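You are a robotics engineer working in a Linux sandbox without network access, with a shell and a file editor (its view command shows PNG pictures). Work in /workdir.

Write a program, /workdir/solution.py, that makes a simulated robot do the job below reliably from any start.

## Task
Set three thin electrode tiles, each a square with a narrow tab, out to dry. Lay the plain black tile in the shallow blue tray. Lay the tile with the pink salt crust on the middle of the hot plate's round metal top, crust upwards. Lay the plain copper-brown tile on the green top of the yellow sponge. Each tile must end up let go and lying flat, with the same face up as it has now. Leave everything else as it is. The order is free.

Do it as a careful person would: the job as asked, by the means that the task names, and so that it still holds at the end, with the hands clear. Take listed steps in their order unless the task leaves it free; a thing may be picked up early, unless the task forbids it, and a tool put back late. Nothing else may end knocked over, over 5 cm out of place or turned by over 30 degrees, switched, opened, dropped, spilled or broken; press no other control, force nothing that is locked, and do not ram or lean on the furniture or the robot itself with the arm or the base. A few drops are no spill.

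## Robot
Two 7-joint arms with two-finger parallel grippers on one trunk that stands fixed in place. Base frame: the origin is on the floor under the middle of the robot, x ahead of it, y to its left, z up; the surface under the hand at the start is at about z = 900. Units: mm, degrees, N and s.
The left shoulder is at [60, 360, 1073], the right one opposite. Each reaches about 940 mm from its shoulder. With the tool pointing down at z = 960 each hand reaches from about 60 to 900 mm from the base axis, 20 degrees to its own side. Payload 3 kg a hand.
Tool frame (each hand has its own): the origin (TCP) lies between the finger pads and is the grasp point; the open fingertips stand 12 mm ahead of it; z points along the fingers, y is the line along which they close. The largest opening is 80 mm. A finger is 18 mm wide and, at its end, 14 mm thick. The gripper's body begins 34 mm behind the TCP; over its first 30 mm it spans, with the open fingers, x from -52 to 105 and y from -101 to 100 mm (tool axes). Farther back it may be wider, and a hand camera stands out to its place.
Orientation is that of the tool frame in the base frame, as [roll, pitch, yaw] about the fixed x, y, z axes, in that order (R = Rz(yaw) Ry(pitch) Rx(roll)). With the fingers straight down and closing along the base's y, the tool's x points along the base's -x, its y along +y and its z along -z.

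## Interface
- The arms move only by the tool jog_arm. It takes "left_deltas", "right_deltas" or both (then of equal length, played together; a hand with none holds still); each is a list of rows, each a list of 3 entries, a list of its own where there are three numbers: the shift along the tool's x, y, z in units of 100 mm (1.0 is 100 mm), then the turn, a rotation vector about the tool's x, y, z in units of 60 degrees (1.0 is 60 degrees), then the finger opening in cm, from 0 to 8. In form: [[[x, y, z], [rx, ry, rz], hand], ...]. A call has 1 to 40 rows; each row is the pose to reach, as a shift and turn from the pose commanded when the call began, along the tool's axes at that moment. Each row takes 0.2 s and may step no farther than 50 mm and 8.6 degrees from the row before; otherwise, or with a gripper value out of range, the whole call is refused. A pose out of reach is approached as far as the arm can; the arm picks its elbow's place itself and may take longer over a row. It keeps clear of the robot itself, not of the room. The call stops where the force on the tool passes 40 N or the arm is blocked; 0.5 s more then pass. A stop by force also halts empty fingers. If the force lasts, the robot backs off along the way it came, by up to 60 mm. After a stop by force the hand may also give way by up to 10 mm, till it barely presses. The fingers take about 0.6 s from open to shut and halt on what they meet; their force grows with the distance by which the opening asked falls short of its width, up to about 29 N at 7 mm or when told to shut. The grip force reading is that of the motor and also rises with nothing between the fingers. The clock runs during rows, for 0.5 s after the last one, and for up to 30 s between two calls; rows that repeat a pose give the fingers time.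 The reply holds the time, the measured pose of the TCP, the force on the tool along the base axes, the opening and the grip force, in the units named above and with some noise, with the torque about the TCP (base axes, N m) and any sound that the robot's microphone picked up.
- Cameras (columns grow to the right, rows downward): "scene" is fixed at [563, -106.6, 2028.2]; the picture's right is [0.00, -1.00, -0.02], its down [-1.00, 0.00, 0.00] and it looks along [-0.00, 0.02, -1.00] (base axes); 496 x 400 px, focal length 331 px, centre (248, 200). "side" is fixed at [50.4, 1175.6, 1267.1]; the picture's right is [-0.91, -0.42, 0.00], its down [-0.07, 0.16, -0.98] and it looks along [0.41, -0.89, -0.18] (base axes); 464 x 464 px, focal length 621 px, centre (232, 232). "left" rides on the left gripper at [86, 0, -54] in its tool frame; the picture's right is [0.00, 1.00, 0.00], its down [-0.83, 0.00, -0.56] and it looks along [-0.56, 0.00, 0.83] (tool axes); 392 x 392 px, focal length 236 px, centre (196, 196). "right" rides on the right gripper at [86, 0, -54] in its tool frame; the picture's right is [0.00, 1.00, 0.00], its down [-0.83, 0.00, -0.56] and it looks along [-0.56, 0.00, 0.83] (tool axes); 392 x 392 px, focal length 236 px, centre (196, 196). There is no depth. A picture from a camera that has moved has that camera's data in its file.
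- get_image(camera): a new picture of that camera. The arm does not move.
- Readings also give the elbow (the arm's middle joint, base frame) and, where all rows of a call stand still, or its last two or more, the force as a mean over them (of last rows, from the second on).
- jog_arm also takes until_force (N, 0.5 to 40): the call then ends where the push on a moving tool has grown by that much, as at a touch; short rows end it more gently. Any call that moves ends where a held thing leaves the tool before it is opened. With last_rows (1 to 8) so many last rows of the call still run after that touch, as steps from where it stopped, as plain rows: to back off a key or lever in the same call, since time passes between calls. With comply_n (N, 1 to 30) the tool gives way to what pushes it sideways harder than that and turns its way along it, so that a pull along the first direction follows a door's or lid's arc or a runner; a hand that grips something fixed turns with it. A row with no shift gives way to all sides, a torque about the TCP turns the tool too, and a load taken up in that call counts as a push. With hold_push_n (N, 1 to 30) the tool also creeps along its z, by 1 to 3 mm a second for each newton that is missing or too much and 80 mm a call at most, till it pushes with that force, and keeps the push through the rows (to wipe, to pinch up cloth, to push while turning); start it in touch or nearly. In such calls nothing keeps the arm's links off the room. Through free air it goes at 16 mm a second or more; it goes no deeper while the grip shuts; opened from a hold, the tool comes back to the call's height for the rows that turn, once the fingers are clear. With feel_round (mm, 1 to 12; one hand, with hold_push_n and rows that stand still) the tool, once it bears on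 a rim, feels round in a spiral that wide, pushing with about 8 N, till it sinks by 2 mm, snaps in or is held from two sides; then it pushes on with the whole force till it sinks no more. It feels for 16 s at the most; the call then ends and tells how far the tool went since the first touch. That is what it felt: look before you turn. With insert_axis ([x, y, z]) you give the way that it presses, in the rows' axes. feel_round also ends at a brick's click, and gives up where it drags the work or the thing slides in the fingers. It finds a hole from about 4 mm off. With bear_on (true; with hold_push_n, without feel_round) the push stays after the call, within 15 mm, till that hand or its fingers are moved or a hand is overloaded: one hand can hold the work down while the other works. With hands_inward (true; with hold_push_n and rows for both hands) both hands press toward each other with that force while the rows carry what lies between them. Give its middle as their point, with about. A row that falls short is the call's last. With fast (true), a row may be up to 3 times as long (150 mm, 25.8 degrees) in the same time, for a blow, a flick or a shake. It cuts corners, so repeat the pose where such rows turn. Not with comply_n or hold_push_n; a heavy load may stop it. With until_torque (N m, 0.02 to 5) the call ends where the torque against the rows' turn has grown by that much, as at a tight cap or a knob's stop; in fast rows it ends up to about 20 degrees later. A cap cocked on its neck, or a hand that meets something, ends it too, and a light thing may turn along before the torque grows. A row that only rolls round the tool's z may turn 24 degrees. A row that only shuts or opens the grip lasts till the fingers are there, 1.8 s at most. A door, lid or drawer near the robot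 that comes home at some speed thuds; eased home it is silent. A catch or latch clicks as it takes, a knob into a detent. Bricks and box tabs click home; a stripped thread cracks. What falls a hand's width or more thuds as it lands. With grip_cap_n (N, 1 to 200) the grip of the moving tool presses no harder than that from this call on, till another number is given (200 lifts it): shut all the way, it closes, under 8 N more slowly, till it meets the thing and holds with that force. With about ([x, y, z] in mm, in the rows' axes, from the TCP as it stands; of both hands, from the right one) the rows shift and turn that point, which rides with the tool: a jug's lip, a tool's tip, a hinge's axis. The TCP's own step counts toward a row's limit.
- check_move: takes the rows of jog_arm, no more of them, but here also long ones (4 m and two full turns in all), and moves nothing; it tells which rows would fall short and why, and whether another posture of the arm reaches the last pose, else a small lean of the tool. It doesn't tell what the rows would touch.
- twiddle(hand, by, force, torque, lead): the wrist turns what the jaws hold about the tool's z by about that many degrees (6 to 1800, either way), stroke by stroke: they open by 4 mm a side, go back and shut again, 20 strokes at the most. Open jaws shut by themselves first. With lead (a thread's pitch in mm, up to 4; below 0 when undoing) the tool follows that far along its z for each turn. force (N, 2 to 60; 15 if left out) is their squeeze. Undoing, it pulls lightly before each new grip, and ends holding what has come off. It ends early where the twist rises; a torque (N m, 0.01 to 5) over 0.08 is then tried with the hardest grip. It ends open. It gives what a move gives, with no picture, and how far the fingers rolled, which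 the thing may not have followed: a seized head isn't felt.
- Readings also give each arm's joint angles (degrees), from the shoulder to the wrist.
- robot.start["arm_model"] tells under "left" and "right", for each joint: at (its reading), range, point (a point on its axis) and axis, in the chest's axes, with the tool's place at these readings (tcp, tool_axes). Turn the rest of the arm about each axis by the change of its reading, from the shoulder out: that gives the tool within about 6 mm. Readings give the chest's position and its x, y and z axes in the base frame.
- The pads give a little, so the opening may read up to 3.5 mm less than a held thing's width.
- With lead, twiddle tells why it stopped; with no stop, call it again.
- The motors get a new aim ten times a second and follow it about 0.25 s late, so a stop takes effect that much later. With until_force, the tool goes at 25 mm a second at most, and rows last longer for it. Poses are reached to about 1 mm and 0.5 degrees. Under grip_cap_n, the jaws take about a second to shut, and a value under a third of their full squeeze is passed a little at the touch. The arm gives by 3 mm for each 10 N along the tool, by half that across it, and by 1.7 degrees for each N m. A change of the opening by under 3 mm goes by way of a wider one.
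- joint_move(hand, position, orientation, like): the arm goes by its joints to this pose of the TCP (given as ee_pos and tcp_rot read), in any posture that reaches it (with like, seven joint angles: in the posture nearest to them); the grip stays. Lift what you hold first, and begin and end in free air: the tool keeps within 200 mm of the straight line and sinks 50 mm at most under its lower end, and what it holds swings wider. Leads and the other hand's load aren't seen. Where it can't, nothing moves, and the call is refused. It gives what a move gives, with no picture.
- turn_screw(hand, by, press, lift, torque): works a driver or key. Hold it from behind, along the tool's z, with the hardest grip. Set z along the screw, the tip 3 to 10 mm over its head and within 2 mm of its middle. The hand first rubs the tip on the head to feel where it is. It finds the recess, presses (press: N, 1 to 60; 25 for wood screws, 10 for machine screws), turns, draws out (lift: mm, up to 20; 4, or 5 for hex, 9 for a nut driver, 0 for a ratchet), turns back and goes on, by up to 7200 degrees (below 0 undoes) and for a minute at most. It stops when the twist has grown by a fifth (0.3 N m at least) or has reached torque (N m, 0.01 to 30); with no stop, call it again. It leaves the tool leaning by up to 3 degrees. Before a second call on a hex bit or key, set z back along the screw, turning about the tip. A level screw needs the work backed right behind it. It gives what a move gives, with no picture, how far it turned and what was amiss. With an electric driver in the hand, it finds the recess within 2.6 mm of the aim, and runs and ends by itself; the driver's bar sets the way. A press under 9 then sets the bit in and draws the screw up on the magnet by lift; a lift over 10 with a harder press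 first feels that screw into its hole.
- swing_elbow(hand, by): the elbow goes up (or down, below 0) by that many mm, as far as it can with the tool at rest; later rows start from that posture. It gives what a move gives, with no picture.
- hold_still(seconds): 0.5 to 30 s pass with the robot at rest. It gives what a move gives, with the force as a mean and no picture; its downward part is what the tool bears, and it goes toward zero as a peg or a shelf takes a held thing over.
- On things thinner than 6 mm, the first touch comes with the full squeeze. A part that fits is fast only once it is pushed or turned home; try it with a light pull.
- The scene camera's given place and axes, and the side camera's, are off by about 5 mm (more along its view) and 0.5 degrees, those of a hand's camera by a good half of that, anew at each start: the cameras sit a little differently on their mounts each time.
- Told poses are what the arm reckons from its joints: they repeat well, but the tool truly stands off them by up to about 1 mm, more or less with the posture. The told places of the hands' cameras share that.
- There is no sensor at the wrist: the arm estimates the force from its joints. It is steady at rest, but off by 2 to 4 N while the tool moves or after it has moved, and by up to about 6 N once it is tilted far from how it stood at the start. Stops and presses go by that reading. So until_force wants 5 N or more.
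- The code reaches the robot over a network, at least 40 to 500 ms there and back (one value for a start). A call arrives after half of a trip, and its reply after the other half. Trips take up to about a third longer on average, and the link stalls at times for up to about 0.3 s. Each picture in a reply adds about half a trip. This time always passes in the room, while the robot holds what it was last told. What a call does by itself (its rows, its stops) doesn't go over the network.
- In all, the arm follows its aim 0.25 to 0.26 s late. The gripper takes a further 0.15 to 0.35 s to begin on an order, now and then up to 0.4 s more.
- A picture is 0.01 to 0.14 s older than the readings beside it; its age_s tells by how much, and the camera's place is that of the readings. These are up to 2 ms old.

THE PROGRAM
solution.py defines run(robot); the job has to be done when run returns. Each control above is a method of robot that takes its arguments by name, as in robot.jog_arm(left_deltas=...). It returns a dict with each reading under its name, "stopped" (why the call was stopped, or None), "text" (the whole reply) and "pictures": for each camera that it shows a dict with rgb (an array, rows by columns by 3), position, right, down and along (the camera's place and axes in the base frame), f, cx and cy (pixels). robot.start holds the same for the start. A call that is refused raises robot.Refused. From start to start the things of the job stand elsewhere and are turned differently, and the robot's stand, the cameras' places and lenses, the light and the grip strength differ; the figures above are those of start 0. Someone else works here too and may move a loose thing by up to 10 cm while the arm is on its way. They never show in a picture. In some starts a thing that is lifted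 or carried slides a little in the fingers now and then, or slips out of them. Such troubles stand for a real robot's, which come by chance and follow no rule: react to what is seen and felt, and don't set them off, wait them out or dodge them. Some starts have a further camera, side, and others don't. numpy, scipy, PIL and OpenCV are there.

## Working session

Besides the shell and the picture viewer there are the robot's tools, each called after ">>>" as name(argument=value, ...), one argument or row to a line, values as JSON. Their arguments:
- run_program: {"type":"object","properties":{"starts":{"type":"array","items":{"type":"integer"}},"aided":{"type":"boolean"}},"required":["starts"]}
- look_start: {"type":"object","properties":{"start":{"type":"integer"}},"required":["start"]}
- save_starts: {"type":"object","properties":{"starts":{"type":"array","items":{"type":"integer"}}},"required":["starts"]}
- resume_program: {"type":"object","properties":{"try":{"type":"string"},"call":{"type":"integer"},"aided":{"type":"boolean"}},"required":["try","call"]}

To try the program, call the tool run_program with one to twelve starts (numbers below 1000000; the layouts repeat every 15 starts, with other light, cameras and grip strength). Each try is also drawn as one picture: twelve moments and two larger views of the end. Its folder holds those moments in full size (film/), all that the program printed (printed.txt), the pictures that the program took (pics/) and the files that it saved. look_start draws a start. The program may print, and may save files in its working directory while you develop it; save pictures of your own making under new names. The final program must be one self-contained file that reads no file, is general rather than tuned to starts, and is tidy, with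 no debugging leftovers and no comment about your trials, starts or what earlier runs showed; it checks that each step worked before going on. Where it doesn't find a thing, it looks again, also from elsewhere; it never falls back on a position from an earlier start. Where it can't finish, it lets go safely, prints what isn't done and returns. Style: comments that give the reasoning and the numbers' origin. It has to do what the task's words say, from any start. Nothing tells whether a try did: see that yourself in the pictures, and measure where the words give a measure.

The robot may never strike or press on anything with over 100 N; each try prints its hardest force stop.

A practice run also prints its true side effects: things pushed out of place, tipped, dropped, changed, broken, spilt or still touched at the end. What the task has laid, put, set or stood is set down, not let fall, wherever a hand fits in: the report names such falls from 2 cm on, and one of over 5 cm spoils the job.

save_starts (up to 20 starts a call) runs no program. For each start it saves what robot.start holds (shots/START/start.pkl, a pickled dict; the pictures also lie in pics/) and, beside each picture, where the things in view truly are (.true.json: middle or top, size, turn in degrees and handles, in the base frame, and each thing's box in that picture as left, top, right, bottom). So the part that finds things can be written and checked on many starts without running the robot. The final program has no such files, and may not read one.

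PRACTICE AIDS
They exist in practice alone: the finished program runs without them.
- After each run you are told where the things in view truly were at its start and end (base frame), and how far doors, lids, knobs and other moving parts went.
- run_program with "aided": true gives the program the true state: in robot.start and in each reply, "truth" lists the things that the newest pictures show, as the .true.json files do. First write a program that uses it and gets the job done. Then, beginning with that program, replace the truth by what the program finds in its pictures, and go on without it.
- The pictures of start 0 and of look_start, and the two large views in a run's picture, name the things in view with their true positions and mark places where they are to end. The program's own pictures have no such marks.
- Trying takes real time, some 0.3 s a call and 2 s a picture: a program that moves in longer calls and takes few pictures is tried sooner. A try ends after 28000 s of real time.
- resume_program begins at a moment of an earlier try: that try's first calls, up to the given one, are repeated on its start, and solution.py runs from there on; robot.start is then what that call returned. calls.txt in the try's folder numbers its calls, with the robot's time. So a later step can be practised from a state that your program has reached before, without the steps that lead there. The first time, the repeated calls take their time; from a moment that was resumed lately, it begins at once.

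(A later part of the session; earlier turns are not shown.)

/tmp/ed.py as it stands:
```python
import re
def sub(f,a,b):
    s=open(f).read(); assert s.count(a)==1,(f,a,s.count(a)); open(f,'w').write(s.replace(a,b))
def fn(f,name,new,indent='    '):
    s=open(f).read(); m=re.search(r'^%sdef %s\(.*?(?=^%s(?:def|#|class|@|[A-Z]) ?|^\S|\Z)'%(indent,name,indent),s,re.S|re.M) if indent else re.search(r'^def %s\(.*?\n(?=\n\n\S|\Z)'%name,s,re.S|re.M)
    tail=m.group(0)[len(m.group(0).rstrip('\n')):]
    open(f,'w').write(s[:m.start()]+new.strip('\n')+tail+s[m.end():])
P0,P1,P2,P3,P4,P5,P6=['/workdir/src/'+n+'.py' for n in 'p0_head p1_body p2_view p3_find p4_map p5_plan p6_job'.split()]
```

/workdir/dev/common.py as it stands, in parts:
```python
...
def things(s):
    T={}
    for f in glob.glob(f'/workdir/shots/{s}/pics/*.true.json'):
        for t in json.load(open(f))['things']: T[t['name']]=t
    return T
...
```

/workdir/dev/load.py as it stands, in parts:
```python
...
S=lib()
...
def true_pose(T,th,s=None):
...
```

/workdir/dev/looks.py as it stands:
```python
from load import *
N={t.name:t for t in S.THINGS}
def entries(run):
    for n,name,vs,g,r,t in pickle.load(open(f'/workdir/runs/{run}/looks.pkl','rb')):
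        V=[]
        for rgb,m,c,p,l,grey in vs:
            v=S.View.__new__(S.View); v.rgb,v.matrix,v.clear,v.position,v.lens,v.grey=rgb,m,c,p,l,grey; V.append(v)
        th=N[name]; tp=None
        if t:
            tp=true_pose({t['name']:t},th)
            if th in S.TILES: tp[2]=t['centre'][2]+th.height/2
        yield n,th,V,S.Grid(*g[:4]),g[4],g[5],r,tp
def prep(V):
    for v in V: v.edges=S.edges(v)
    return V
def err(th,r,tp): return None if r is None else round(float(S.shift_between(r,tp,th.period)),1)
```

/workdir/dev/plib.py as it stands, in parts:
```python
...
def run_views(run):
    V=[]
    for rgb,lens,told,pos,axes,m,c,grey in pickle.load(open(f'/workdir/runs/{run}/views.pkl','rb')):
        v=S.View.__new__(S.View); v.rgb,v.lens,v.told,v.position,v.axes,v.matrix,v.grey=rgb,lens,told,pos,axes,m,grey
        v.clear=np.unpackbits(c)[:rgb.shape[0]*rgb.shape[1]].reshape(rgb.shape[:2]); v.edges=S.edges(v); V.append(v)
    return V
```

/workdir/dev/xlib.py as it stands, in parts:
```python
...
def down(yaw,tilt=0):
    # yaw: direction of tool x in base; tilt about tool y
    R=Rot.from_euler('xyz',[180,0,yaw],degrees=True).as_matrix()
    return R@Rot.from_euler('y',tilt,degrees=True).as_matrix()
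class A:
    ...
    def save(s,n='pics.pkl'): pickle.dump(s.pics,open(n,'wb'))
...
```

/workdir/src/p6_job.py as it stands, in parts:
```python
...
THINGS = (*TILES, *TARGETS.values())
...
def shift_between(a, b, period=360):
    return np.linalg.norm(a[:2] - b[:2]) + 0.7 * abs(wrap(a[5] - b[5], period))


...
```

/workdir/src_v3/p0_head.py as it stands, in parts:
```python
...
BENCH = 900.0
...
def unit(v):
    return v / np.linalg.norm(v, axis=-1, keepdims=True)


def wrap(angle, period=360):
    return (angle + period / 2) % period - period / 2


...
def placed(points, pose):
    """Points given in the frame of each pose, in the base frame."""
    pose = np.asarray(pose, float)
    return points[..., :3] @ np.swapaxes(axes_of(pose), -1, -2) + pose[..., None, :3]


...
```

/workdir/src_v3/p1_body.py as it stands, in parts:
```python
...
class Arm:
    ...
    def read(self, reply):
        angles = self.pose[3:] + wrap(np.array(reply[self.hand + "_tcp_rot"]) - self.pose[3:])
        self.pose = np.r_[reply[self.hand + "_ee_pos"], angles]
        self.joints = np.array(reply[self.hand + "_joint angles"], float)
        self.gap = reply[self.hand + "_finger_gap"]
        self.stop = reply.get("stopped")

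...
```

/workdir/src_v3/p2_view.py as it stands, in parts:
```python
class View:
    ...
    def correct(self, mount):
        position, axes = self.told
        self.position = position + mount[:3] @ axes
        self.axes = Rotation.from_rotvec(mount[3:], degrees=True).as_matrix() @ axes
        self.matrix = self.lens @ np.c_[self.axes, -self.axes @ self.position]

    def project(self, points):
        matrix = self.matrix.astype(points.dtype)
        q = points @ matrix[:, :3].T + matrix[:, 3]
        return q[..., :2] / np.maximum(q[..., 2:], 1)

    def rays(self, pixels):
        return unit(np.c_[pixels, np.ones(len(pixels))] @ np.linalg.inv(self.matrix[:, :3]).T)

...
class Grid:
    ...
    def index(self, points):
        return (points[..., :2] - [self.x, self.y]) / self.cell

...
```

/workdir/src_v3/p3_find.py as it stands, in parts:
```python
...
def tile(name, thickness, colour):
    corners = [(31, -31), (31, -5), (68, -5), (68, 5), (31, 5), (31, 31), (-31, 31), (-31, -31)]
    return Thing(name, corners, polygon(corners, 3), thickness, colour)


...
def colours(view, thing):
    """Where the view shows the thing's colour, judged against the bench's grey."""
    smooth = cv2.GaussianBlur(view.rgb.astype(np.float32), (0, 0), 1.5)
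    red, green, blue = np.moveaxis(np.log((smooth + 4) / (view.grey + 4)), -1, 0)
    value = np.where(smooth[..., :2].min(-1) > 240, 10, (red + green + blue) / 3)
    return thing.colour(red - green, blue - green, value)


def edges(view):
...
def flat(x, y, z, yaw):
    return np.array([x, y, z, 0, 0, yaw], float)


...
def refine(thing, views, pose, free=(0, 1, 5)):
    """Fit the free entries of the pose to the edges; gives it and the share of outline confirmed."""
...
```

```bash
cd /workdir/dev && nproc && cat > cal.py <<'E'
from plib import *
from looks import entries, prep
from scipy.spatial.transform import Rotation
def mount_of(v):
    p,a=v.told; return np.r_[(v.position-p)@a.T, Rotation.from_matrix(v.axes@a.T).as_rotvec(degrees=True)]
def close_looks(run,greys):
    out=[[],[]]
    for n,th,V,g,tops,a,r,tp in entries(run):
        if len(V)==1 and r is not None and tp is not None and th is not S.PLATE and S.shift_between(r,tp,90 if th is S.SPONGE else th.period)<(40 if th is S.SPONGE else 7) and V[0].position[2]<1090 and (th not in S.TILES or tp[2]<904):
            out[int(np.abs(V[0].grey-greys[1]).sum()==0 and np.abs(V[0].grey-greys[0]).sum()>0)].append((th,V[0],r,tp))
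    return out
def untold(v,m):
    axes=np.linalg.inv(v.lens)@v.matrix[:,:3]; a=Rotation.from_rotvec(m[3:],degrees=True).as_matrix().T@axes
    v.told=(v.position-m[:3]@a,a)
def bias(L,m):
    E=[]
    for th,v,r,tp in L:
        v.correct(m); p,s=S.refine(th,[v],r); f=S.unit(v.axes[2,:2]); e=(p-tp)[:2]
        if th in S.TILES: E.append((e@f, e@[-f[1],f[0]]))
    return np.median(E,0) if E else np.full(2,np.nan)
def load_run(run):
    V=run_views(run)[:40]; own=[V[:20],V[20:]]; M=[mount_of(o[0]) for o in own]
    L=close_looks(run,[o[0].grey for o in own])
    for l,m in zip(L,M):
        for th,v,r,tp in l: untold(v,m)
    return own,M,L
if __name__=='__main__':
  np.set_printoptions(precision=1)
  for run in sys.argv[1:]:
    own,M,L=load_run(run); P=pickle.load(open(f'/workdir/runs/{run}/room.pkl','rb'))[3]
    for o,m,l in zip(own,M,L):
        s=int(run.split('start')[1]); T=things(s%15); dz=[]
        for th in (S.SALT,S.COPPER,S.BLACK,S.TRAY,S.SPONGE):
            p0=true_pose(T,th,s) if th is not S.BLACK else true_pose(T,th,s); p,sh=S.refine(th,o,p0); 
            if sh>0.5: p2,sh=S.refine(th,o,p,(0,1,2,5)); dz.append(p2[2]-p[2])
            else: dz.append(np.nan)
        print(run,'mount',m[:3],m[3:]*10,'bias',bias(l,m),len(l),'dz',np.array(dz))
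E
python cal.py 024_start8 024_start3 024_start12 023_start33 023_start39 023_start41 023_start43 023_start46 023_start59 022_start32 022_start35 022_start37
```

```text
2
024_start8 mount [-1.2  1.7 -2.8] [-3.4  4.4  3.1] bias [0.8 0.3] 18 dz [ 1.3 -0.4  0.4  1.3  nan]
024_start8 mount [-1.7  0.7 -1. ] [-1.9  2.1  0.1] bias [-2.2 -0.4] 20 dz [-1.7 -1.9 -2.2 -1.7 -2.4]
024_start3 mount [-2.9 -3.2  2.2] [0.9 1.1 2.6] bias [ 0.5 -1.9] 18 dz [-0.3 -0.1 -1.1 -1.1  nan]
024_start3 mount [2.6 0.8 4.6] [ 2.1  3.1 -1.8] bias [-0.6 -0.1] 7 dz [-1.  -0.3 -1.6  2.  -0.2]
024_start12 mount [0.8 1.9 4.5] [ 2.7  1.4 -0.3] bias [-0.1  1.3] 19 dz [-1.1  nan -2.1 -1.   nan]
024_start12 mount [-0.6  1.5  2.3] [-1.1 -2.3  1.8] bias [-0.1  0.1] 9 dz [-0.1 -0.4 -1.3  0.5 -0.2]
023_start33 mount [-1.2 -3.5 -0.4] [ 1.8 -1.4 -0.6] bias [-0.6 -0.4] 21 dz [-0.8 -0.8 -2.  -1.2  nan]
023_start33 mount [-2.3  1.2  0.4] [ 1.9  2.5 -2.1] bias [-0.6 -1.1] 8 dz [ 0.1 -0.  -0.6  2.7 -0.8]
023_start39 mount [ 3.8 -1.8 -1.2] [-2.3  2.7  0.8] bias [-0.8 -0.9] 26 dz [ 0.4  0.   0.1 -0.2  nan]
023_start39 mount [ 0.3 -1.6 -0.8] [0.6 1.7 0.1] bias [ 0.1 -0.4] 13 dz [-0.4 -0.1 -0.5  2.3 -0.5]
023_start41 mount [ 0.8  0.  -6.1] [-0.4  1.5  3. ] bias [-0.1  0.1] 24 dz [-0.8 -4.9 -1.7 -1.2  nan]
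023_start41 mount [ 0.1 -1.2  1. ] [ 0.2 -1.1 -1.3] bias [ 0.1 -0.5] 13 dz [-0.7  0.1 -0.8  0.7  0.4]
023_start43 mount [ 2.1 -3.1 -2.5] [-2.6 -6.8 -0.8] bias [-0.8  0.1] 21 dz [-1.1 -2.  -1.9 -0.7  nan]
023_start43 mount [-1.1  5.5  1.6] [ 1.4 -0.1 -0.2] bias [0.5 0. ] 13 dz [ 1.   1.3 -0.   0.7  1.3]
023_start46 mount [ 2.9  2.8 -0.4] [-4.9 -1.1 -0.1] bias [0.2 0.2] 25 dz [ 1.   0.6  0.4 -1.6  nan]
023_start46 mount [ 3.9 -2.2  6.2] [-1.9  2.6 -0.6] bias [-1.2 -0.8] 11 dz [ -2.1  -1.4  -2.6 323.6  -1.7]
023_start59 mount [ 3.9  0.7 -5. ] [ 0.7  0.6 -1.4] bias [0.6 0.4] 28 dz [ 0.3  0.4 -0.1  0.3  nan]
023_start59 mount [ 1.7 -2.3 -2.1] [3.  2.4 1.8] bias [nan nan] 9 dz [-0.9 -0.8 -2.   0.5 -0.9]
022_start32 mount [ 0.3 -0.6 -3. ] [-2.3 -0.2  0.3] bias [ 0.6 -0.7] 15 dz [-1.9 -1.8 -2.1 -1.5  nan]
022_start32 mount [-0.4  1.3  4.2] [-0.   2.6  2. ] bias [-1.   0.1] 7 dz [-2.3 -1.6 -2.4  nan -1.7]
022_start35 mount [-0.  -0.2  3.4] [ 2.9 -0.2 -2.7] bias [-1.6  0.9] 15 dz [-0.9 -1.1 -1.9 -1.3  nan]
022_start35 mount [ 1.7  0.2 -4.2] [-2.3 -1.  -0.7] bias [-0.7 -1.1] 7 dz [ 0.3  0.4 -0.3  nan  0.2]
022_start37 mount [ 1.7 -4.1  1.8] [-0.7 -1.   1.2] bias [0.8 1.2] 24 dz [-0.9 -1.1 -0.6 -0.1  nan]
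022_start37 mount [-0.4  1.  -2.7] [-0.3 -2.4  2.6] bias [ 1.1 -1. ] 8 dz [-0.5 -0.2 -0.3  2.1  0.4]
```

```bash
cd /workdir/dev && cat > /tmp/c2.py <<'E'
import sys; sys.path.insert(0,'/workdir/dev')
from cal import *
np.set_printoptions(precision=1)
ims=[]
for run in sys.argv[1:]:
    own,M,L=load_run(run)
    for k,(m,l) in enumerate(zip(M,L)):
        for th,v,r,tp in l:
            if th is S.BLACK and abs(S.wrap(np.degrees(np.arctan2(*v.axes[2,1::-1]))-tp[5]-180))<15:
                f=S.unit(v.axes[2,:2]); v.correct(m); e=(r-tp)[:2]; p,s=S.refine(th,[v],r,(0,1,2,5))
                print(run,k,'along %.1f side %.1f | free z: along %.1f dz %.1f'%(e@f,e@[-f[1],f[0]],(p-tp)[:2]@f,p[2]-r[2]))
                if 'start8' in run:
                    im=cv2.resize(v.rgb,None,fx=3,fy=3,interpolation=cv2.INTER_CUBIC); im=np.uint8(255*(im/255)**0.7)
                    for pose,c in ((r,(255,0,0)),(tp,(0,255,0))):
                        q=v.project(S.placed(np.pad(np.array(th.corners,float),((0,0),(0,1))),pose))*3+1
                        cv2.polylines(im,[np.int32(q*8)],True,c,1,cv2.LINE_AA,3)
                    ims.append(im[330:930,330:850])
save(np.hstack(ims))
E
python /tmp/c2.py 024_start8 024_start3 024_start12 023_start33 023_start39 023_start41 023_start43 023_start46 023_start59 022_start32 022_start35 022_start37 022_start38 022_start45 020_start31 020_start34 020_start36 020_start40 020_start42 020_start44
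```

```text
Traceback (most recent call last):
  File "/tmp/c2.py", line 9, in <module>
    if th is S.BLACK and abs(S.wrap(np.degrees(np.arctan2(*v.axes[2,1::-1]))-tp[5]-180))<15:
                                                           ^^^^^^
AttributeError: 'View' object has no attribute 'axes'
```

View /tmp/a.png

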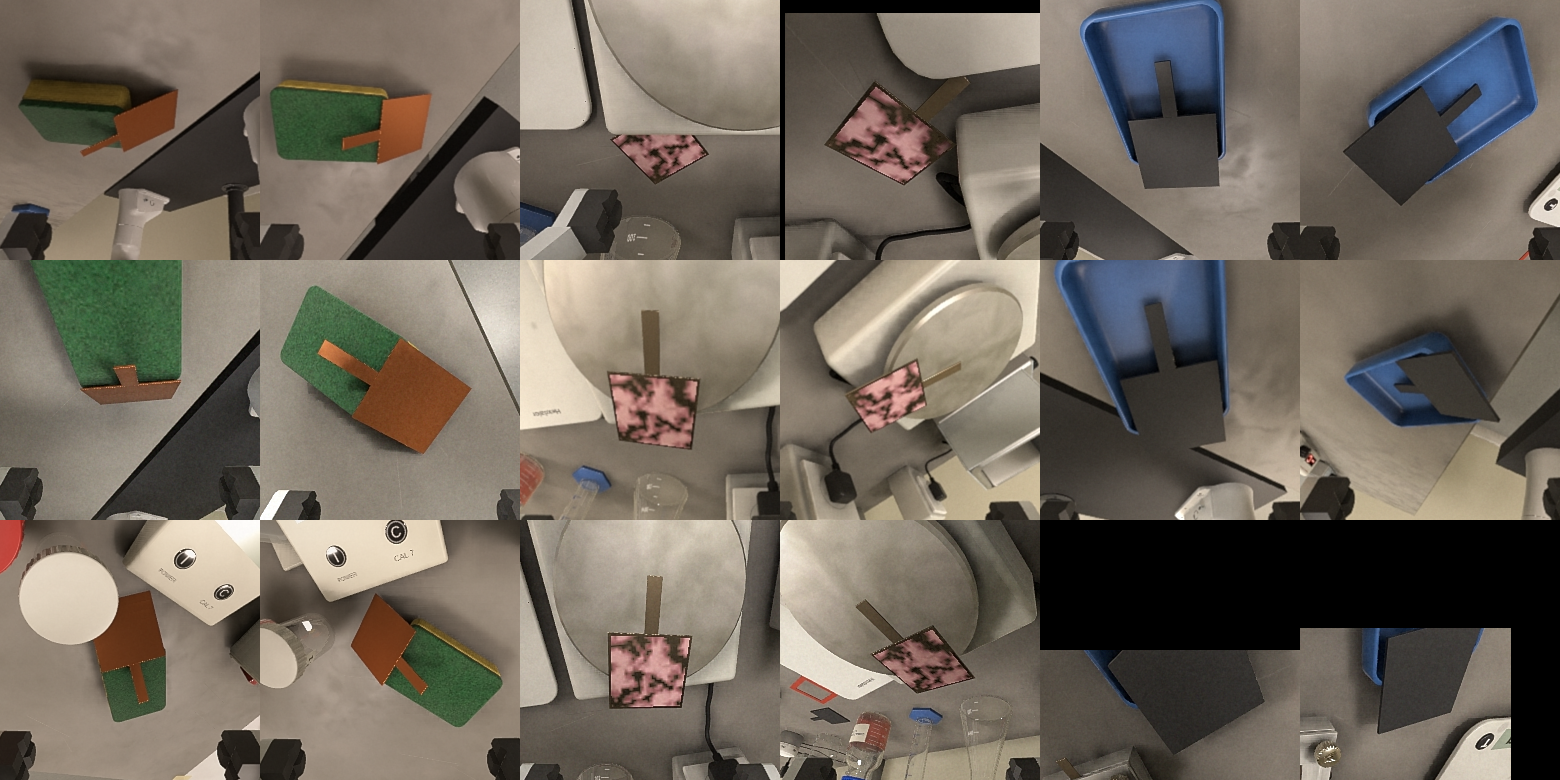

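```bash
cd /workdir/dev && sed -i 's/^            if th is S.BLACK and abs/            v.correct(m)\n&/' /tmp/c2.py && python /tmp/c2.py 024_start8 024_start3 024_start12 023_start33 023_start39 023_start41 023_start43 023_start46 023_start59 022_start32 022_start35 022_start37 022_start38 022_start45 020_start31 020_start34 020_start36 020_start40 020_start42 020_start44
```

```text
024_start8 0 along 3.2 side 2.2 | free z: along 1.9 dz 0.9
024_start8 0 along 4.3 side 0.3 | free z: along 3.5 dz 0.5
024_start8 1 along -3.5 side -0.1 | free z: along 0.7 dz -2.4
024_start3 0 along 1.9 side -1.3 | free z: along 2.5 dz -0.4
024_start12 0 along -0.6 side -1.1 | free z: along 1.9 dz -1.4
024_start12 0 along 0.4 side -1.1 | free z: along 1.9 dz -0.9
024_start12 1 along -0.1 side 0.1 | free z: along -0.2 dz 0.1
023_start33 0 along -1.7 side 0.6 | free z: along -0.6 dz -0.6
023_start39 0 along -0.9 side 1.4 | free z: along -0.1 dz -0.6
023_start41 0 along -2.1 side 0.9 | free z: along 0.9 dz -1.8
023_start43 0 along -0.7 side 0.6 | free z: along 2.5 dz -1.8
023_start46 1 along -0.8 side -0.5 | free z: along 0.9 dz -1.8
023_start46 1 along -1.3 side 0.1 | free z: along 0.9 dz -1.6
023_start46 1 along -3.7 side -0.4 | free z: along 0.7 dz -2.2
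023_start59 0 along 1.4 side -1.0 | free z: along 2.1 dz -0.5
022_start32 0 along -2.6 side -2.1 | free z: along 2.4 dz -2.7
022_start35 0 along -2.7 side -1.1 | free z: along 0.0 dz -1.5
022_start37 0 along -1.4 side 1.4 | free z: along 1.5 dz -1.5
022_start38 0 along 1.9 side -1.9 | free z: along 2.4 dz -0.3
022_start45 0 along 1.5 side -0.3 | free z: along 1.8 dz -0.2
020_start31 1 along -1.6 side 0.4 | free z: along 0.9 dz -1.4
020_start34 0 along -0.8 side -2.1 | free z: along 0.6 dz -1.0
020_start36 0 along -1.1 side -2.1 | free z: along 0.8 dz -1.1
020_start36 1 along -0.3 side 0.5 | free z: along 0.2 dz -0.7
020_start40 1 along 0.1 side -1.4 | free z: along 0.9 dz -0.5
020_start42 0 along -1.2 side 0.7 | free z: along -0.8 dz -0.3
020_start42 1 along -0.3 side 1.0 | free z: along 1.2 dz -2.1
020_start44 0 along 2.5 side -1.0 | free z: along 2.7 dz -0.2
```

```bash
cd /workdir/dev && cat > /tmp/c3.py <<'E'
import sys; sys.path.insert(0,'/workdir/dev')
from cal import *
from itertools import combinations
from scipy.optimize import least_squares
np.set_printoptions(precision=1)
unit=S.unit
def get_pairs(views):
    for v in views: v.correct(np.zeros(6))
    sift = cv2.SIFT_create(900, contrastThreshold=0.012)
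    marks = [sift.detectAndCompute(cv2.cvtColor(v.rgb, cv2.COLOR_RGB2GRAY), v.clear) for v in views]
    marks = [(v, np.array([k.pt for k in keys]) - 0.25, looks) for v, (keys, looks) in zip(views, marks) if len(keys) > 1]
    pairs = []
    for (a, u, a_looks), (b, v, b_looks) in combinations(marks, 2):
        matches = [(m.queryIdx, m.trainIdx) for m, rival in cv2.BFMatcher().knnMatch(a_looks, b_looks, 2) if m.distance < 0.75 * rival.distance]
        if len(matches) < 6: continue
        u, v = u[np.array(matches)[:, 0]], v[np.array(matches)[:, 1]]
        points = cv2.triangulatePoints(a.matrix, b.matrix, u.T, v.T); points = (points[:3] / points[3]).T
        good = (np.abs(points[:, 2] - 900 - 40) < 65) & (np.linalg.norm(a.project(points) - u, axis=1) < 8)
        if good.sum() >= 6: pairs.append((a, b, u[good], v[good]))
    return pairs
def zs(pairs):
    out=[]
    for a,b,u,v in pairs:
        p=cv2.triangulatePoints(a.matrix,b.matrix,u.T,v.T); out.append(p[2]/p[3]-900)
    return np.concatenate(out)
for run in sys.argv[1:]:
    own,M,L=load_run(run)
    for o,m,l in zip(own,M,L):
        pairs=get_pairs(o)
        for v in o: v.correct(m)
        z=zs(pairs); near=z[np.abs(z)<6]
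        print(run,len(z),len(near),'median %.1f'%np.median(near),np.histogram(z,np.arange(-6,8,1))[0])
E
python /tmp/c3.py 024_start8 024_start3 022_start32 023_start46 022_start35 023_start43
```

```text
024_start8 2543 1216 median 2.5 [ 13  11   7  19  22  34  69 200 449 265  86  41  27]
024_start8 1879 1011 median 0.0 [ 19  18  47  48  94 273 273  93  42  39  34  31  17]
024_start3 2711 1375 median 1.0 [  9  15  18  25  58 100 487 454 125  42  23  19  24]
024_start3 897 255 median 0.9 [ 2  4  7  5 12 38 65 47 23 21 16 15 14]
022_start32 4143 1979 median 0.0 [ 21  13  34  66 181 648 643 183  78  39  44  29  19]
022_start32 638 202 median -0.8 [ 2  4  6 13 65 59 22  8  8  4  6  5  6]
023_start46 1482 845 median 2.2 [  3   3   4   9  14  21  50 220 426  67  21   7  11]
023_start46 974 362 median -0.4 [ 10  12   7  32  64 106  46  22  16  22  14  11  12]
022_start35 2401 1156 median 0.7 [  7   7  17  17  47 168 500 282  60  27  20   4   6]
022_start35 1229 522 median 1.9 [  3   7   9  12  21  22  51 163 132  46  36  20  14]
023_start43 3199 1323 median 0.5 [ 10  11  18  24  75 257 493 264  93  44  20  14  14]
023_start43 1329 621 median 2.2 [  3   3  11  11  13  22  55 144 180 103  52  24  15]
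```

```bash
cd /workdir/dev && cat > /tmp/c4.py <<'E'
exec(open('/tmp/c3.py').read().split('for run in sys.argv')[0])
def cal(views,pairs,w,level=1.3):
    def misses(mount,flat=None):
        for view in views: view.correct(mount)
        gaps = [unit(np.cross(a.rays(u), b.rays(v))) @ (a.position - b.position) for a, b, u, v in pairs]
        if flat is not None: gaps.append(w*(zs(pairs)[flat]-level))
        return np.concatenate(gaps + [mount / [3, 3, 3, 0.3, 0.3, 0.3]])
    mount=np.zeros(6)
    for scale in (3,0.7): mount=least_squares(misses,mount,loss='cauchy',f_scale=scale).x
    misses(mount); flat=np.abs(zs(pairs)-level)<5
    return least_squares(misses,mount,loss='cauchy',f_scale=0.7,args=(flat,)).x
def errs(L,m):
    E=[]
    for th,v,r,tp in L:
        v.correct(m); p,s=S.refine(th,[v],r); f=S.unit(v.axes[2,:2]); e=(p-tp)[:2]
        ahead=(tp[:2]-v.position[:2])@f/(v.position[2]-tp[2])
        E.append((S.THINGS.index(th),ahead,e@f,e@[-f[1],f[0]]))
    return np.array(E).reshape(-1,4)
out=[]
for run in sys.argv[1:]:
    own,M,L=load_run(run)
    for o,m,l in zip(own,M,L):
        pairs=get_pairs(o); ms=[m,cal(o,pairs,0.6)]
        out.append((run,ms,[errs(l,x) for x in ms]))
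pickle.dump(out,open('/tmp/c4_%s.pkl'%sys.argv[1],'wb'))
E
(python /tmp/c4.py 024_start8 024_start3 024_start12 023_start33 023_start39 023_start41 023_start43 023_start46 023_start59 022_start32 & python /tmp/c4.py 022_start35 022_start37 022_start38 022_start45 020_start31 020_start34 020_start36 020_start40 020_start42 020_start44; wait); cat > /tmp/c5.py <<'E'
import pickle,glob,numpy as np
np.set_printoptions(precision=1,suppress=True,linewidth=200)
O=sum((pickle.load(open(f,'rb')) for f in glob.glob('/tmp/c4_*.pkl')),[])
for k in range(2):
    E=np.concatenate([o[2][k] for o in O])
    for t,n in enumerate('copper salt black sponge plate tray'.split()):
        for lo,hi in ((0,1.15),(1.15,9)):
            e=E[(E[:,0]==t)&(E[:,1]>lo)&(E[:,1]<hi)]
            if len(e)>3: print(k,n,lo,len(e),'along %.2f +- %.2f  side %.2f +- %.2f'%(e[:,2].mean(),e[:,2].std(),e[:,3].mean(),e[:,3].std()))
    rel=[]
    for o in O:
        e=o[2][k]; b=e[(e[:,0]==2)&(e[:,1]>1.25)]; t=e[e[:,0]==5]
        if len(b) and len(t): rel.append(b[-1,2]-t[-1,2])
    print(np.array(rel),np.mean(rel),np.std(rel))
E
python /tmp/c5.py
```

```text
0 copper 0 71 along 0.10 +- 1.17  side -0.29 +- 0.95
0 copper 1.15 103 along 0.03 +- 1.43  side -0.31 +- 0.84
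0 salt 0 199 along 0.54 +- 1.34  side 0.03 +- 1.41
0 salt 1.15 127 along 0.38 +- 1.42  side -0.19 +- 1.60
0 black 0 36 along -0.08 +- 1.15  side -0.16 +- 0.99
0 black 1.15 25 along -0.38 +- 2.02  side -0.34 +- 1.18
0 sponge 0 19 along -0.16 +- 3.54  side -0.15 +- 1.04
0 tray 0 62 along -0.47 +- 1.07  side 0.20 +- 1.03
0 tray 1.15 30 along -0.06 +- 1.28  side 0.23 +- 0.97
[ 4.6 -2.   1.4  1.8  0.8  0.3 -1.2 -1.6 -2.6  0.7 -1.8 -1.1 -0.2  2.3  1.6  0.1 -1.8 -0.6  3.  -1.   1.2] 0.18601687052558166 1.8207617820206363
1 copper 0 71 along 0.13 +- 1.03  side -0.38 +- 0.92
1 copper 1.15 103 along 0.08 +- 1.10  side -0.39 +- 0.82
1 salt 0 199 along 0.60 +- 1.29  side 0.08 +- 1.38
1 salt 1.15 127 along 0.57 +- 1.29  side -0.13 +- 1.54
1 black 0 36 along 0.11 +- 1.11  side -0.09 +- 0.81
1 black 1.15 25 along 0.23 +- 1.34  side -0.33 +- 1.09
1 sponge 0 19 along -3.45 +- 14.40  side -0.16 +- 0.91
1 tray 0 62 along -0.45 +- 1.14  side 0.11 +- 1.06
1 tray 1.15 30 along -0.02 +- 1.54  side -0.06 +- 0.92
[ 3.3 -0.2  1.9  2.5  1.7 -0.2 -0.5 -0.4  0.3  0.6  0.2  0.   1.4  1.7  1.5  0.8 -0.8 -0.3  1.9 -1.5  0.9] 0.7041642223238228 1.1839073927783232
```

```bash
cd /workdir && cat > /tmp/e1.py <<'E'
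exec(open('/tmp/ed.py').read())
fn(P2,'calibrate','''
def meeting_points(a, b, u, v):
    points = cv2.triangulatePoints(a.matrix, b.matrix, u.T, v.T)
    return (points[:3] / points[3]).T


def matched_marks(views):
    sift = cv2.SIFT_create(900, contrastThreshold=0.012)
    marks = [sift.detectAndCompute(cv2.cvtColor(v.rgb, cv2.COLOR_RGB2GRAY), v.clear) for v in views]
    # OpenCV's SIFT gives its points a quarter pixel too far right and down.
    marks = [(v, np.array([k.pt for k in keys]) - 0.25, looks)
             for v, (keys, looks) in zip(views, marks) if len(keys) > 1]
    for (a, u, a_looks), (b, v, b_looks) in combinations(marks, 2):
        matches = [(m.queryIdx, m.trainIdx) for m, rival in cv2.BFMatcher().knnMatch(a_looks, b_looks, 2)
                   if m.distance < 0.75 * rival.distance]
        if len(matches) >= 6:
            u, v = u[np.array(matches)[:, 0]], v[np.array(matches)[:, 1]]
            points = meeting_points(a, b, u, v)
            good = (np.abs(points[:, 2] - BENCH - 40) < 65) & (np.linalg.norm(a.project(points) - u, axis=1) < 8)
            if good.sum() >= 6:
                yield a, b, u[good], v[good]


def calibrate(views):
    pairs = list(matched_marks(views))

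    def heights():
        return np.concatenate([[], *(meeting_points(*pair)[:, 2] for pair in pairs)]) - BENCH - 1.3

    def misses(mount, low):
        for view in views:
            view.correct(mount)
        gaps = [unit(np.cross(a.rays(u), b.rays(v))) @ (a.position - b.position) for a, b, u, v in pairs]
        return np.concatenate([*gaps, 0.6 * heights()[low], mount / [3, 3, 3, 0.3, 0.3, 0.3]])

    rough = least_squares(misses, np.zeros(6), args=(slice(0),), loss="cauchy", f_scale=2)
    return least_squares(misses, rough.x, args=(np.abs(heights()) < 5,), loss="cauchy", f_scale=0.7).x
''','')
E
python /tmp/e1.py && cd dev && cat > /tmp/c6.py <<'E'
import sys; sys.path.insert(0,'/workdir/dev')
from cal import *
np.set_printoptions(precision=2)
O=sum((pickle.load(open(f,'rb')) for f in glob.glob('/tmp/c4_*.pkl')),[])
for run in ['024_start8','022_start32','023_start46','023_start41','022_start35']:
    own,M,L=load_run(run)
    for o,old in zip(own,[o for o in O if o[0]==run]):
        for v in o: v.correct(np.zeros(6))
        t=time.time(); print(run,S.calibrate(o)-old[1][1],'%.1f s'%(time.time()-t))
print(S.calibrate([]))
E
python /tmp/c6.py; cat > tilt.py <<'E'
from plib import *
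from looks import entries, prep
def cases(run,least=2):
    for n,th,V,g,tops,a,r,tp in entries(run):
        if th in S.TILES and len(V)>=least: yield n,th,V,g,tops,r,tp
def truth(run):
    return {(p[0],p[1]):p[5] for p in pickle.load(open(f'/workdir/runs/{run}/looks.pkl','rb'))}
if __name__=='__main__':
  for run in sys.argv[1:]:
    T=truth(run)
    for n,th,V,g,tops,r,tp in cases(run):
        t=T[n,th.name]
        if t and (t.get('tilt',0)>3 or t['centre'][2]>910): print(run,n,th.name,len(V),t['centre'],t.get('yaw'),t.get('tilt'),r)
E
python tilt.py 025_start2 025_start7 025_start13; python -c "
import pickle;print([p[5] for p in pickle.load(open('/workdir/runs/025_start2/looks.pkl','rb')) if p[0]==66])"
```

```text
024_start8 [ 0.01 -0.02  0.01  0.    0.    0.  ] 5.8 s
024_start8 [ 0.01  0.02 -0.01 -0.    0.    0.  ] 4.7 s
022_start32 [ 0.01 -0.01  0.    0.    0.    0.  ] 7.1 s
022_start32 [-0.03  0.    0.03 -0.   -0.   -0.  ] 2.4 s
023_start46 [-0.02 -0.01 -0.01  0.   -0.    0.  ] 3.4 s
023_start46 [ 0.12 -0.03  0.04  0.01  0.01 -0.  ] 3.1 s
023_start41 [-0. -0.  0.  0. -0. -0.] 7.3 s
023_start41 [-0.02 -0.    0.02  0.   -0.    0.  ] 3.0 s
022_start35 [-0.   -0.01  0.    0.   -0.   -0.  ] 5.3 s
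022_start35 [ 0.02  0.1  -0.04 -0.01  0.01  0.  ] 3.8 s
[0. 0. 0. 0. 0. 0.]
025_start2 60 copper tile 3 [365.0, -403.0, 929.0] 119.0 35 None
025_start2 66 copper tile 6 [365.0, -403.0, 929.0] 119.0 35 [ 357. -408.  901.    0.    0.   27.]
025_start2 119 black tile 3 [405.0, 204.0, 919.0] 154.0 21 None
025_start2 125 black tile 6 [405.0, 204.0, 919.0] 154.0 21 [397. 189. 903.   0.   0.  65.]
025_start2 129 black tile 3 [405.0, 204.0, 919.0] 154.0 21 [398. 188. 903.   0.   0.  65.]
025_start2 137 black tile 3 [423.0, 240.0, 917.0] 154.0 14 [417. 214. 909.  -7.  -1.  69.]
025_start7 64 copper tile 3 [373.0, -384.0, 929.0] 30.0 36 [ 368. -378.  901.    0.    0.  300.]
025_start7 89 salt tile 3 [723.0, 435.0, 981.0] -105.0 1 [742. 431. 981.   0.   0. 165.]
025_start7 98 black tile 3 [351.0, 39.0, 917.0] 138.0 13 [338.  36. 907.   0.   0.  39.]
025_start13 69 copper tile 3 [559.0, -390.0, 929.0] -47.0 36 None
025_start13 75 copper tile 6 [559.0, -390.0, 929.0] -47.0 36 None
025_start13 140 salt tile 3 [715.0, 394.0, 980.0] -99.0 0 [733. 390. 981.   0.   0. 172.]
025_start13 153 black tile 3 [534.0, 64.0, 924.0] -77.0 0 [664.   5. 903.   0.   0. 182.]
025_start13 157 black tile 3 [534.0, 64.0, 924.0] -77.0 0 None
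025_start13 163 black tile 6 [534.0, 64.0, 924.0] -77.0 0 None
[{'name': 'copper electrode', 'centre': [365.0, -403.0, 929.0], 'size': [62.0, 99.0, 1.0], 'yaw': 119.0, 'tilt': 35, 'foot_top_z': [900.0, 958.0]}]
```

```bash
cd /workdir/dev && cat > t6.py <<'E'
from tilt import *
from itertools import product
from scipy import ndimage
sample,placed,axes_of,evolve=S.sample,S.placed,S.axes_of,S.evolve
FACE=np.array([(x,y,0) for x,y in product((-22,0,22),repeat=2)]+[(45,0,0),(60,0,0)],float)
def matcher(tile,views,blur):
    layers=[cv2.GaussianBlur(np.dstack([v.edges[...,:2],S.colours(v,tile)*v.clear,v.clear]).astype(np.float32),(0,0),blur) for v in views]
    O=tile.outline[::2]; marks=O*[1,1,0,0]; 
    def score(poses):
        axes=axes_of(poses); points=placed(marks,poses).astype(np.float32); along=(O[:,:1:-1]*[1,-1]@np.swapaxes(axes[...,:2],1,2)).astype(np.float32)
        face=placed(FACE,poses).astype(np.float32); beside=placed(np.c_[O[::3,:2]+8*O[::3,2:],0*O[::3,0]],poses).astype(np.float32)
        lines=tint=halo=0
        for v,l in zip(views,layers):
            n=np.cross(points-np.float32(v.position),along); n=n[...,0]+1j*n[...,1]; n=(n/(np.abs(n)+1e-6))**2
            s=sample(l,v.project(points)); lines=lines+np.stack([s[...,0]*n.real+s[...,1]*n.imag,s[...,3]])
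            tint=tint+sample(l[...,2:],v.project(face)); halo=halo+sample(l[...,2:],v.project(beside))
        k=0.15*len(views)**.5
        lines=(lines[0]/(lines[1]+k)).mean(1); tint=(tint[...,0]/(tint[...,1]+k)).mean(1); halo=(halo[...,0]/(halo[...,1]+k)).mean(1)
        sunk=np.maximum(0,899-points[...,2].min(1))
        return np.minimum(1,tint/0.6)*(lines+0.3*(tint-halo)+0.1)-sunk/100
    return score
def find6(tile,views,centre,half=100):
    c=matcher(tile,views,4); f=matcher(tile,views,1.0)
    lo=[centre[0]-half,centre[1]-half,900,-60,-60,-20]; hi=[centre[0]+half,centre[1]+half,1000,60,60,380]
    from scipy.spatial.transform import Rotation as R
    out=[]
    for k in range(2):
        p,v=evolve(c,lo,hi,6000)
        for turn in (0,90,180,270):
            q=np.r_[p[:3],R.from_matrix(axes_of(p)@axes_of(S.flat(0,0,0,turn))).as_euler('xyz',degrees=True)]
            q,v=evolve(f,q-[15,15,15,25,25,20],q+[15,15,15,25,25,20],900,[q]); out.append((v,q))
    v,q=max(out,key=lambda t:t[0]); q,share=S.refine(tile,views,q,range(6))
    return q,f(q[None])[0],share,f
def report(th,q,t):
    c=placed(np.array([[18.5,0,-th.height/2]]),q)[0]; return 'dc %.1f dyaw %.0f tilt %.0f/%s'%(np.linalg.norm(c-t['centre']),S.wrap(q[5]+90-t['yaw']),np.degrees(np.arccos(axes_of(q)[2,2])),t.get('tilt'))
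if __name__=='__main__':
  for run in sys.argv[1:]:
    T=truth(run)
    for n,th,V,g,tops,r,tp in cases(run):
        t=T[n,th.name]
        if t and (t.get('tilt',0)>3 or t['centre'][2]>910):
            prep(V); t0=time.time(); half=g.shape[0]; q,v,sh,f=find6(th,V,(g.x+half,g.y+half),half-70)
            print(run,n,th.name,len(V),report(th,q,t),'score %.2f share %.2f'%(v,sh),'level %.2f'%(f(r[None])[0] if r is not None else -1),'%.0fs'%(time.time()-t0))
E
python t6.py 025_start2 025_start7 025_start13
```

```text
025_start2 60 copper tile 3 dc 4.5 dyaw -6 tilt 40/35 score 0.74 share 0.53 level -1.00 3s
025_start2 66 copper tile 6 dc 1.1 dyaw 0 tilt 35/35 score 1.02 share 0.73 level 0.44 5s
025_start2 119 black tile 3 dc 2.4 dyaw -0 tilt 21/21 score 1.08 share 0.98 level -1.00 3s
025_start2 125 black tile 6 dc 206.6 dyaw -42 tilt 72/21 score 0.86 share 0.53 level 0.56 5s
025_start2 129 black tile 3 dc 2.6 dyaw -0 tilt 21/21 score 1.16 share 0.93 level 0.60 3s
025_start2 137 black tile 3 dc 2.1 dyaw -0 tilt 14/14 score 1.11 share 0.93 level 0.61 3s
025_start7 64 copper tile 3 dc 1.6 dyaw -0 tilt 36/36 score 1.09 share 0.96 level 0.43 3s
025_start7 89 salt tile 3 dc 1.9 dyaw 0 tilt 1/1 score 0.97 share 0.75 level 1.00 3s
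025_start7 98 black tile 3 dc 1.9 dyaw -1 tilt 13/13 score 0.92 share 0.89 level 0.49 3s
025_start13 69 copper tile 3 dc 0.6 dyaw 0 tilt 36/36 score 0.87 share 0.84 level -1.00 3s
025_start13 75 copper tile 6 dc 1.1 dyaw 0 tilt 35/36 score 0.97 share 0.75 level -1.00 5s
025_start13 140 salt tile 3 dc 1.5 dyaw 0 tilt 1/0 score 1.01 share 0.88 level 1.03 3s
025_start13 153 black tile 3 dc 1.3 dyaw 1 tilt 0/0 score 0.97 share 0.93 level 0.46 3s
025_start13 157 black tile 3 dc 174.6 dyaw 14 tilt 50/0 score 0.59 share 0.59 level -1.00 3s
025_start13 163 black tile 6 dc 1.5 dyaw 0 tilt 1/0 score 1.02 share 0.87 level -1.00 5s
```

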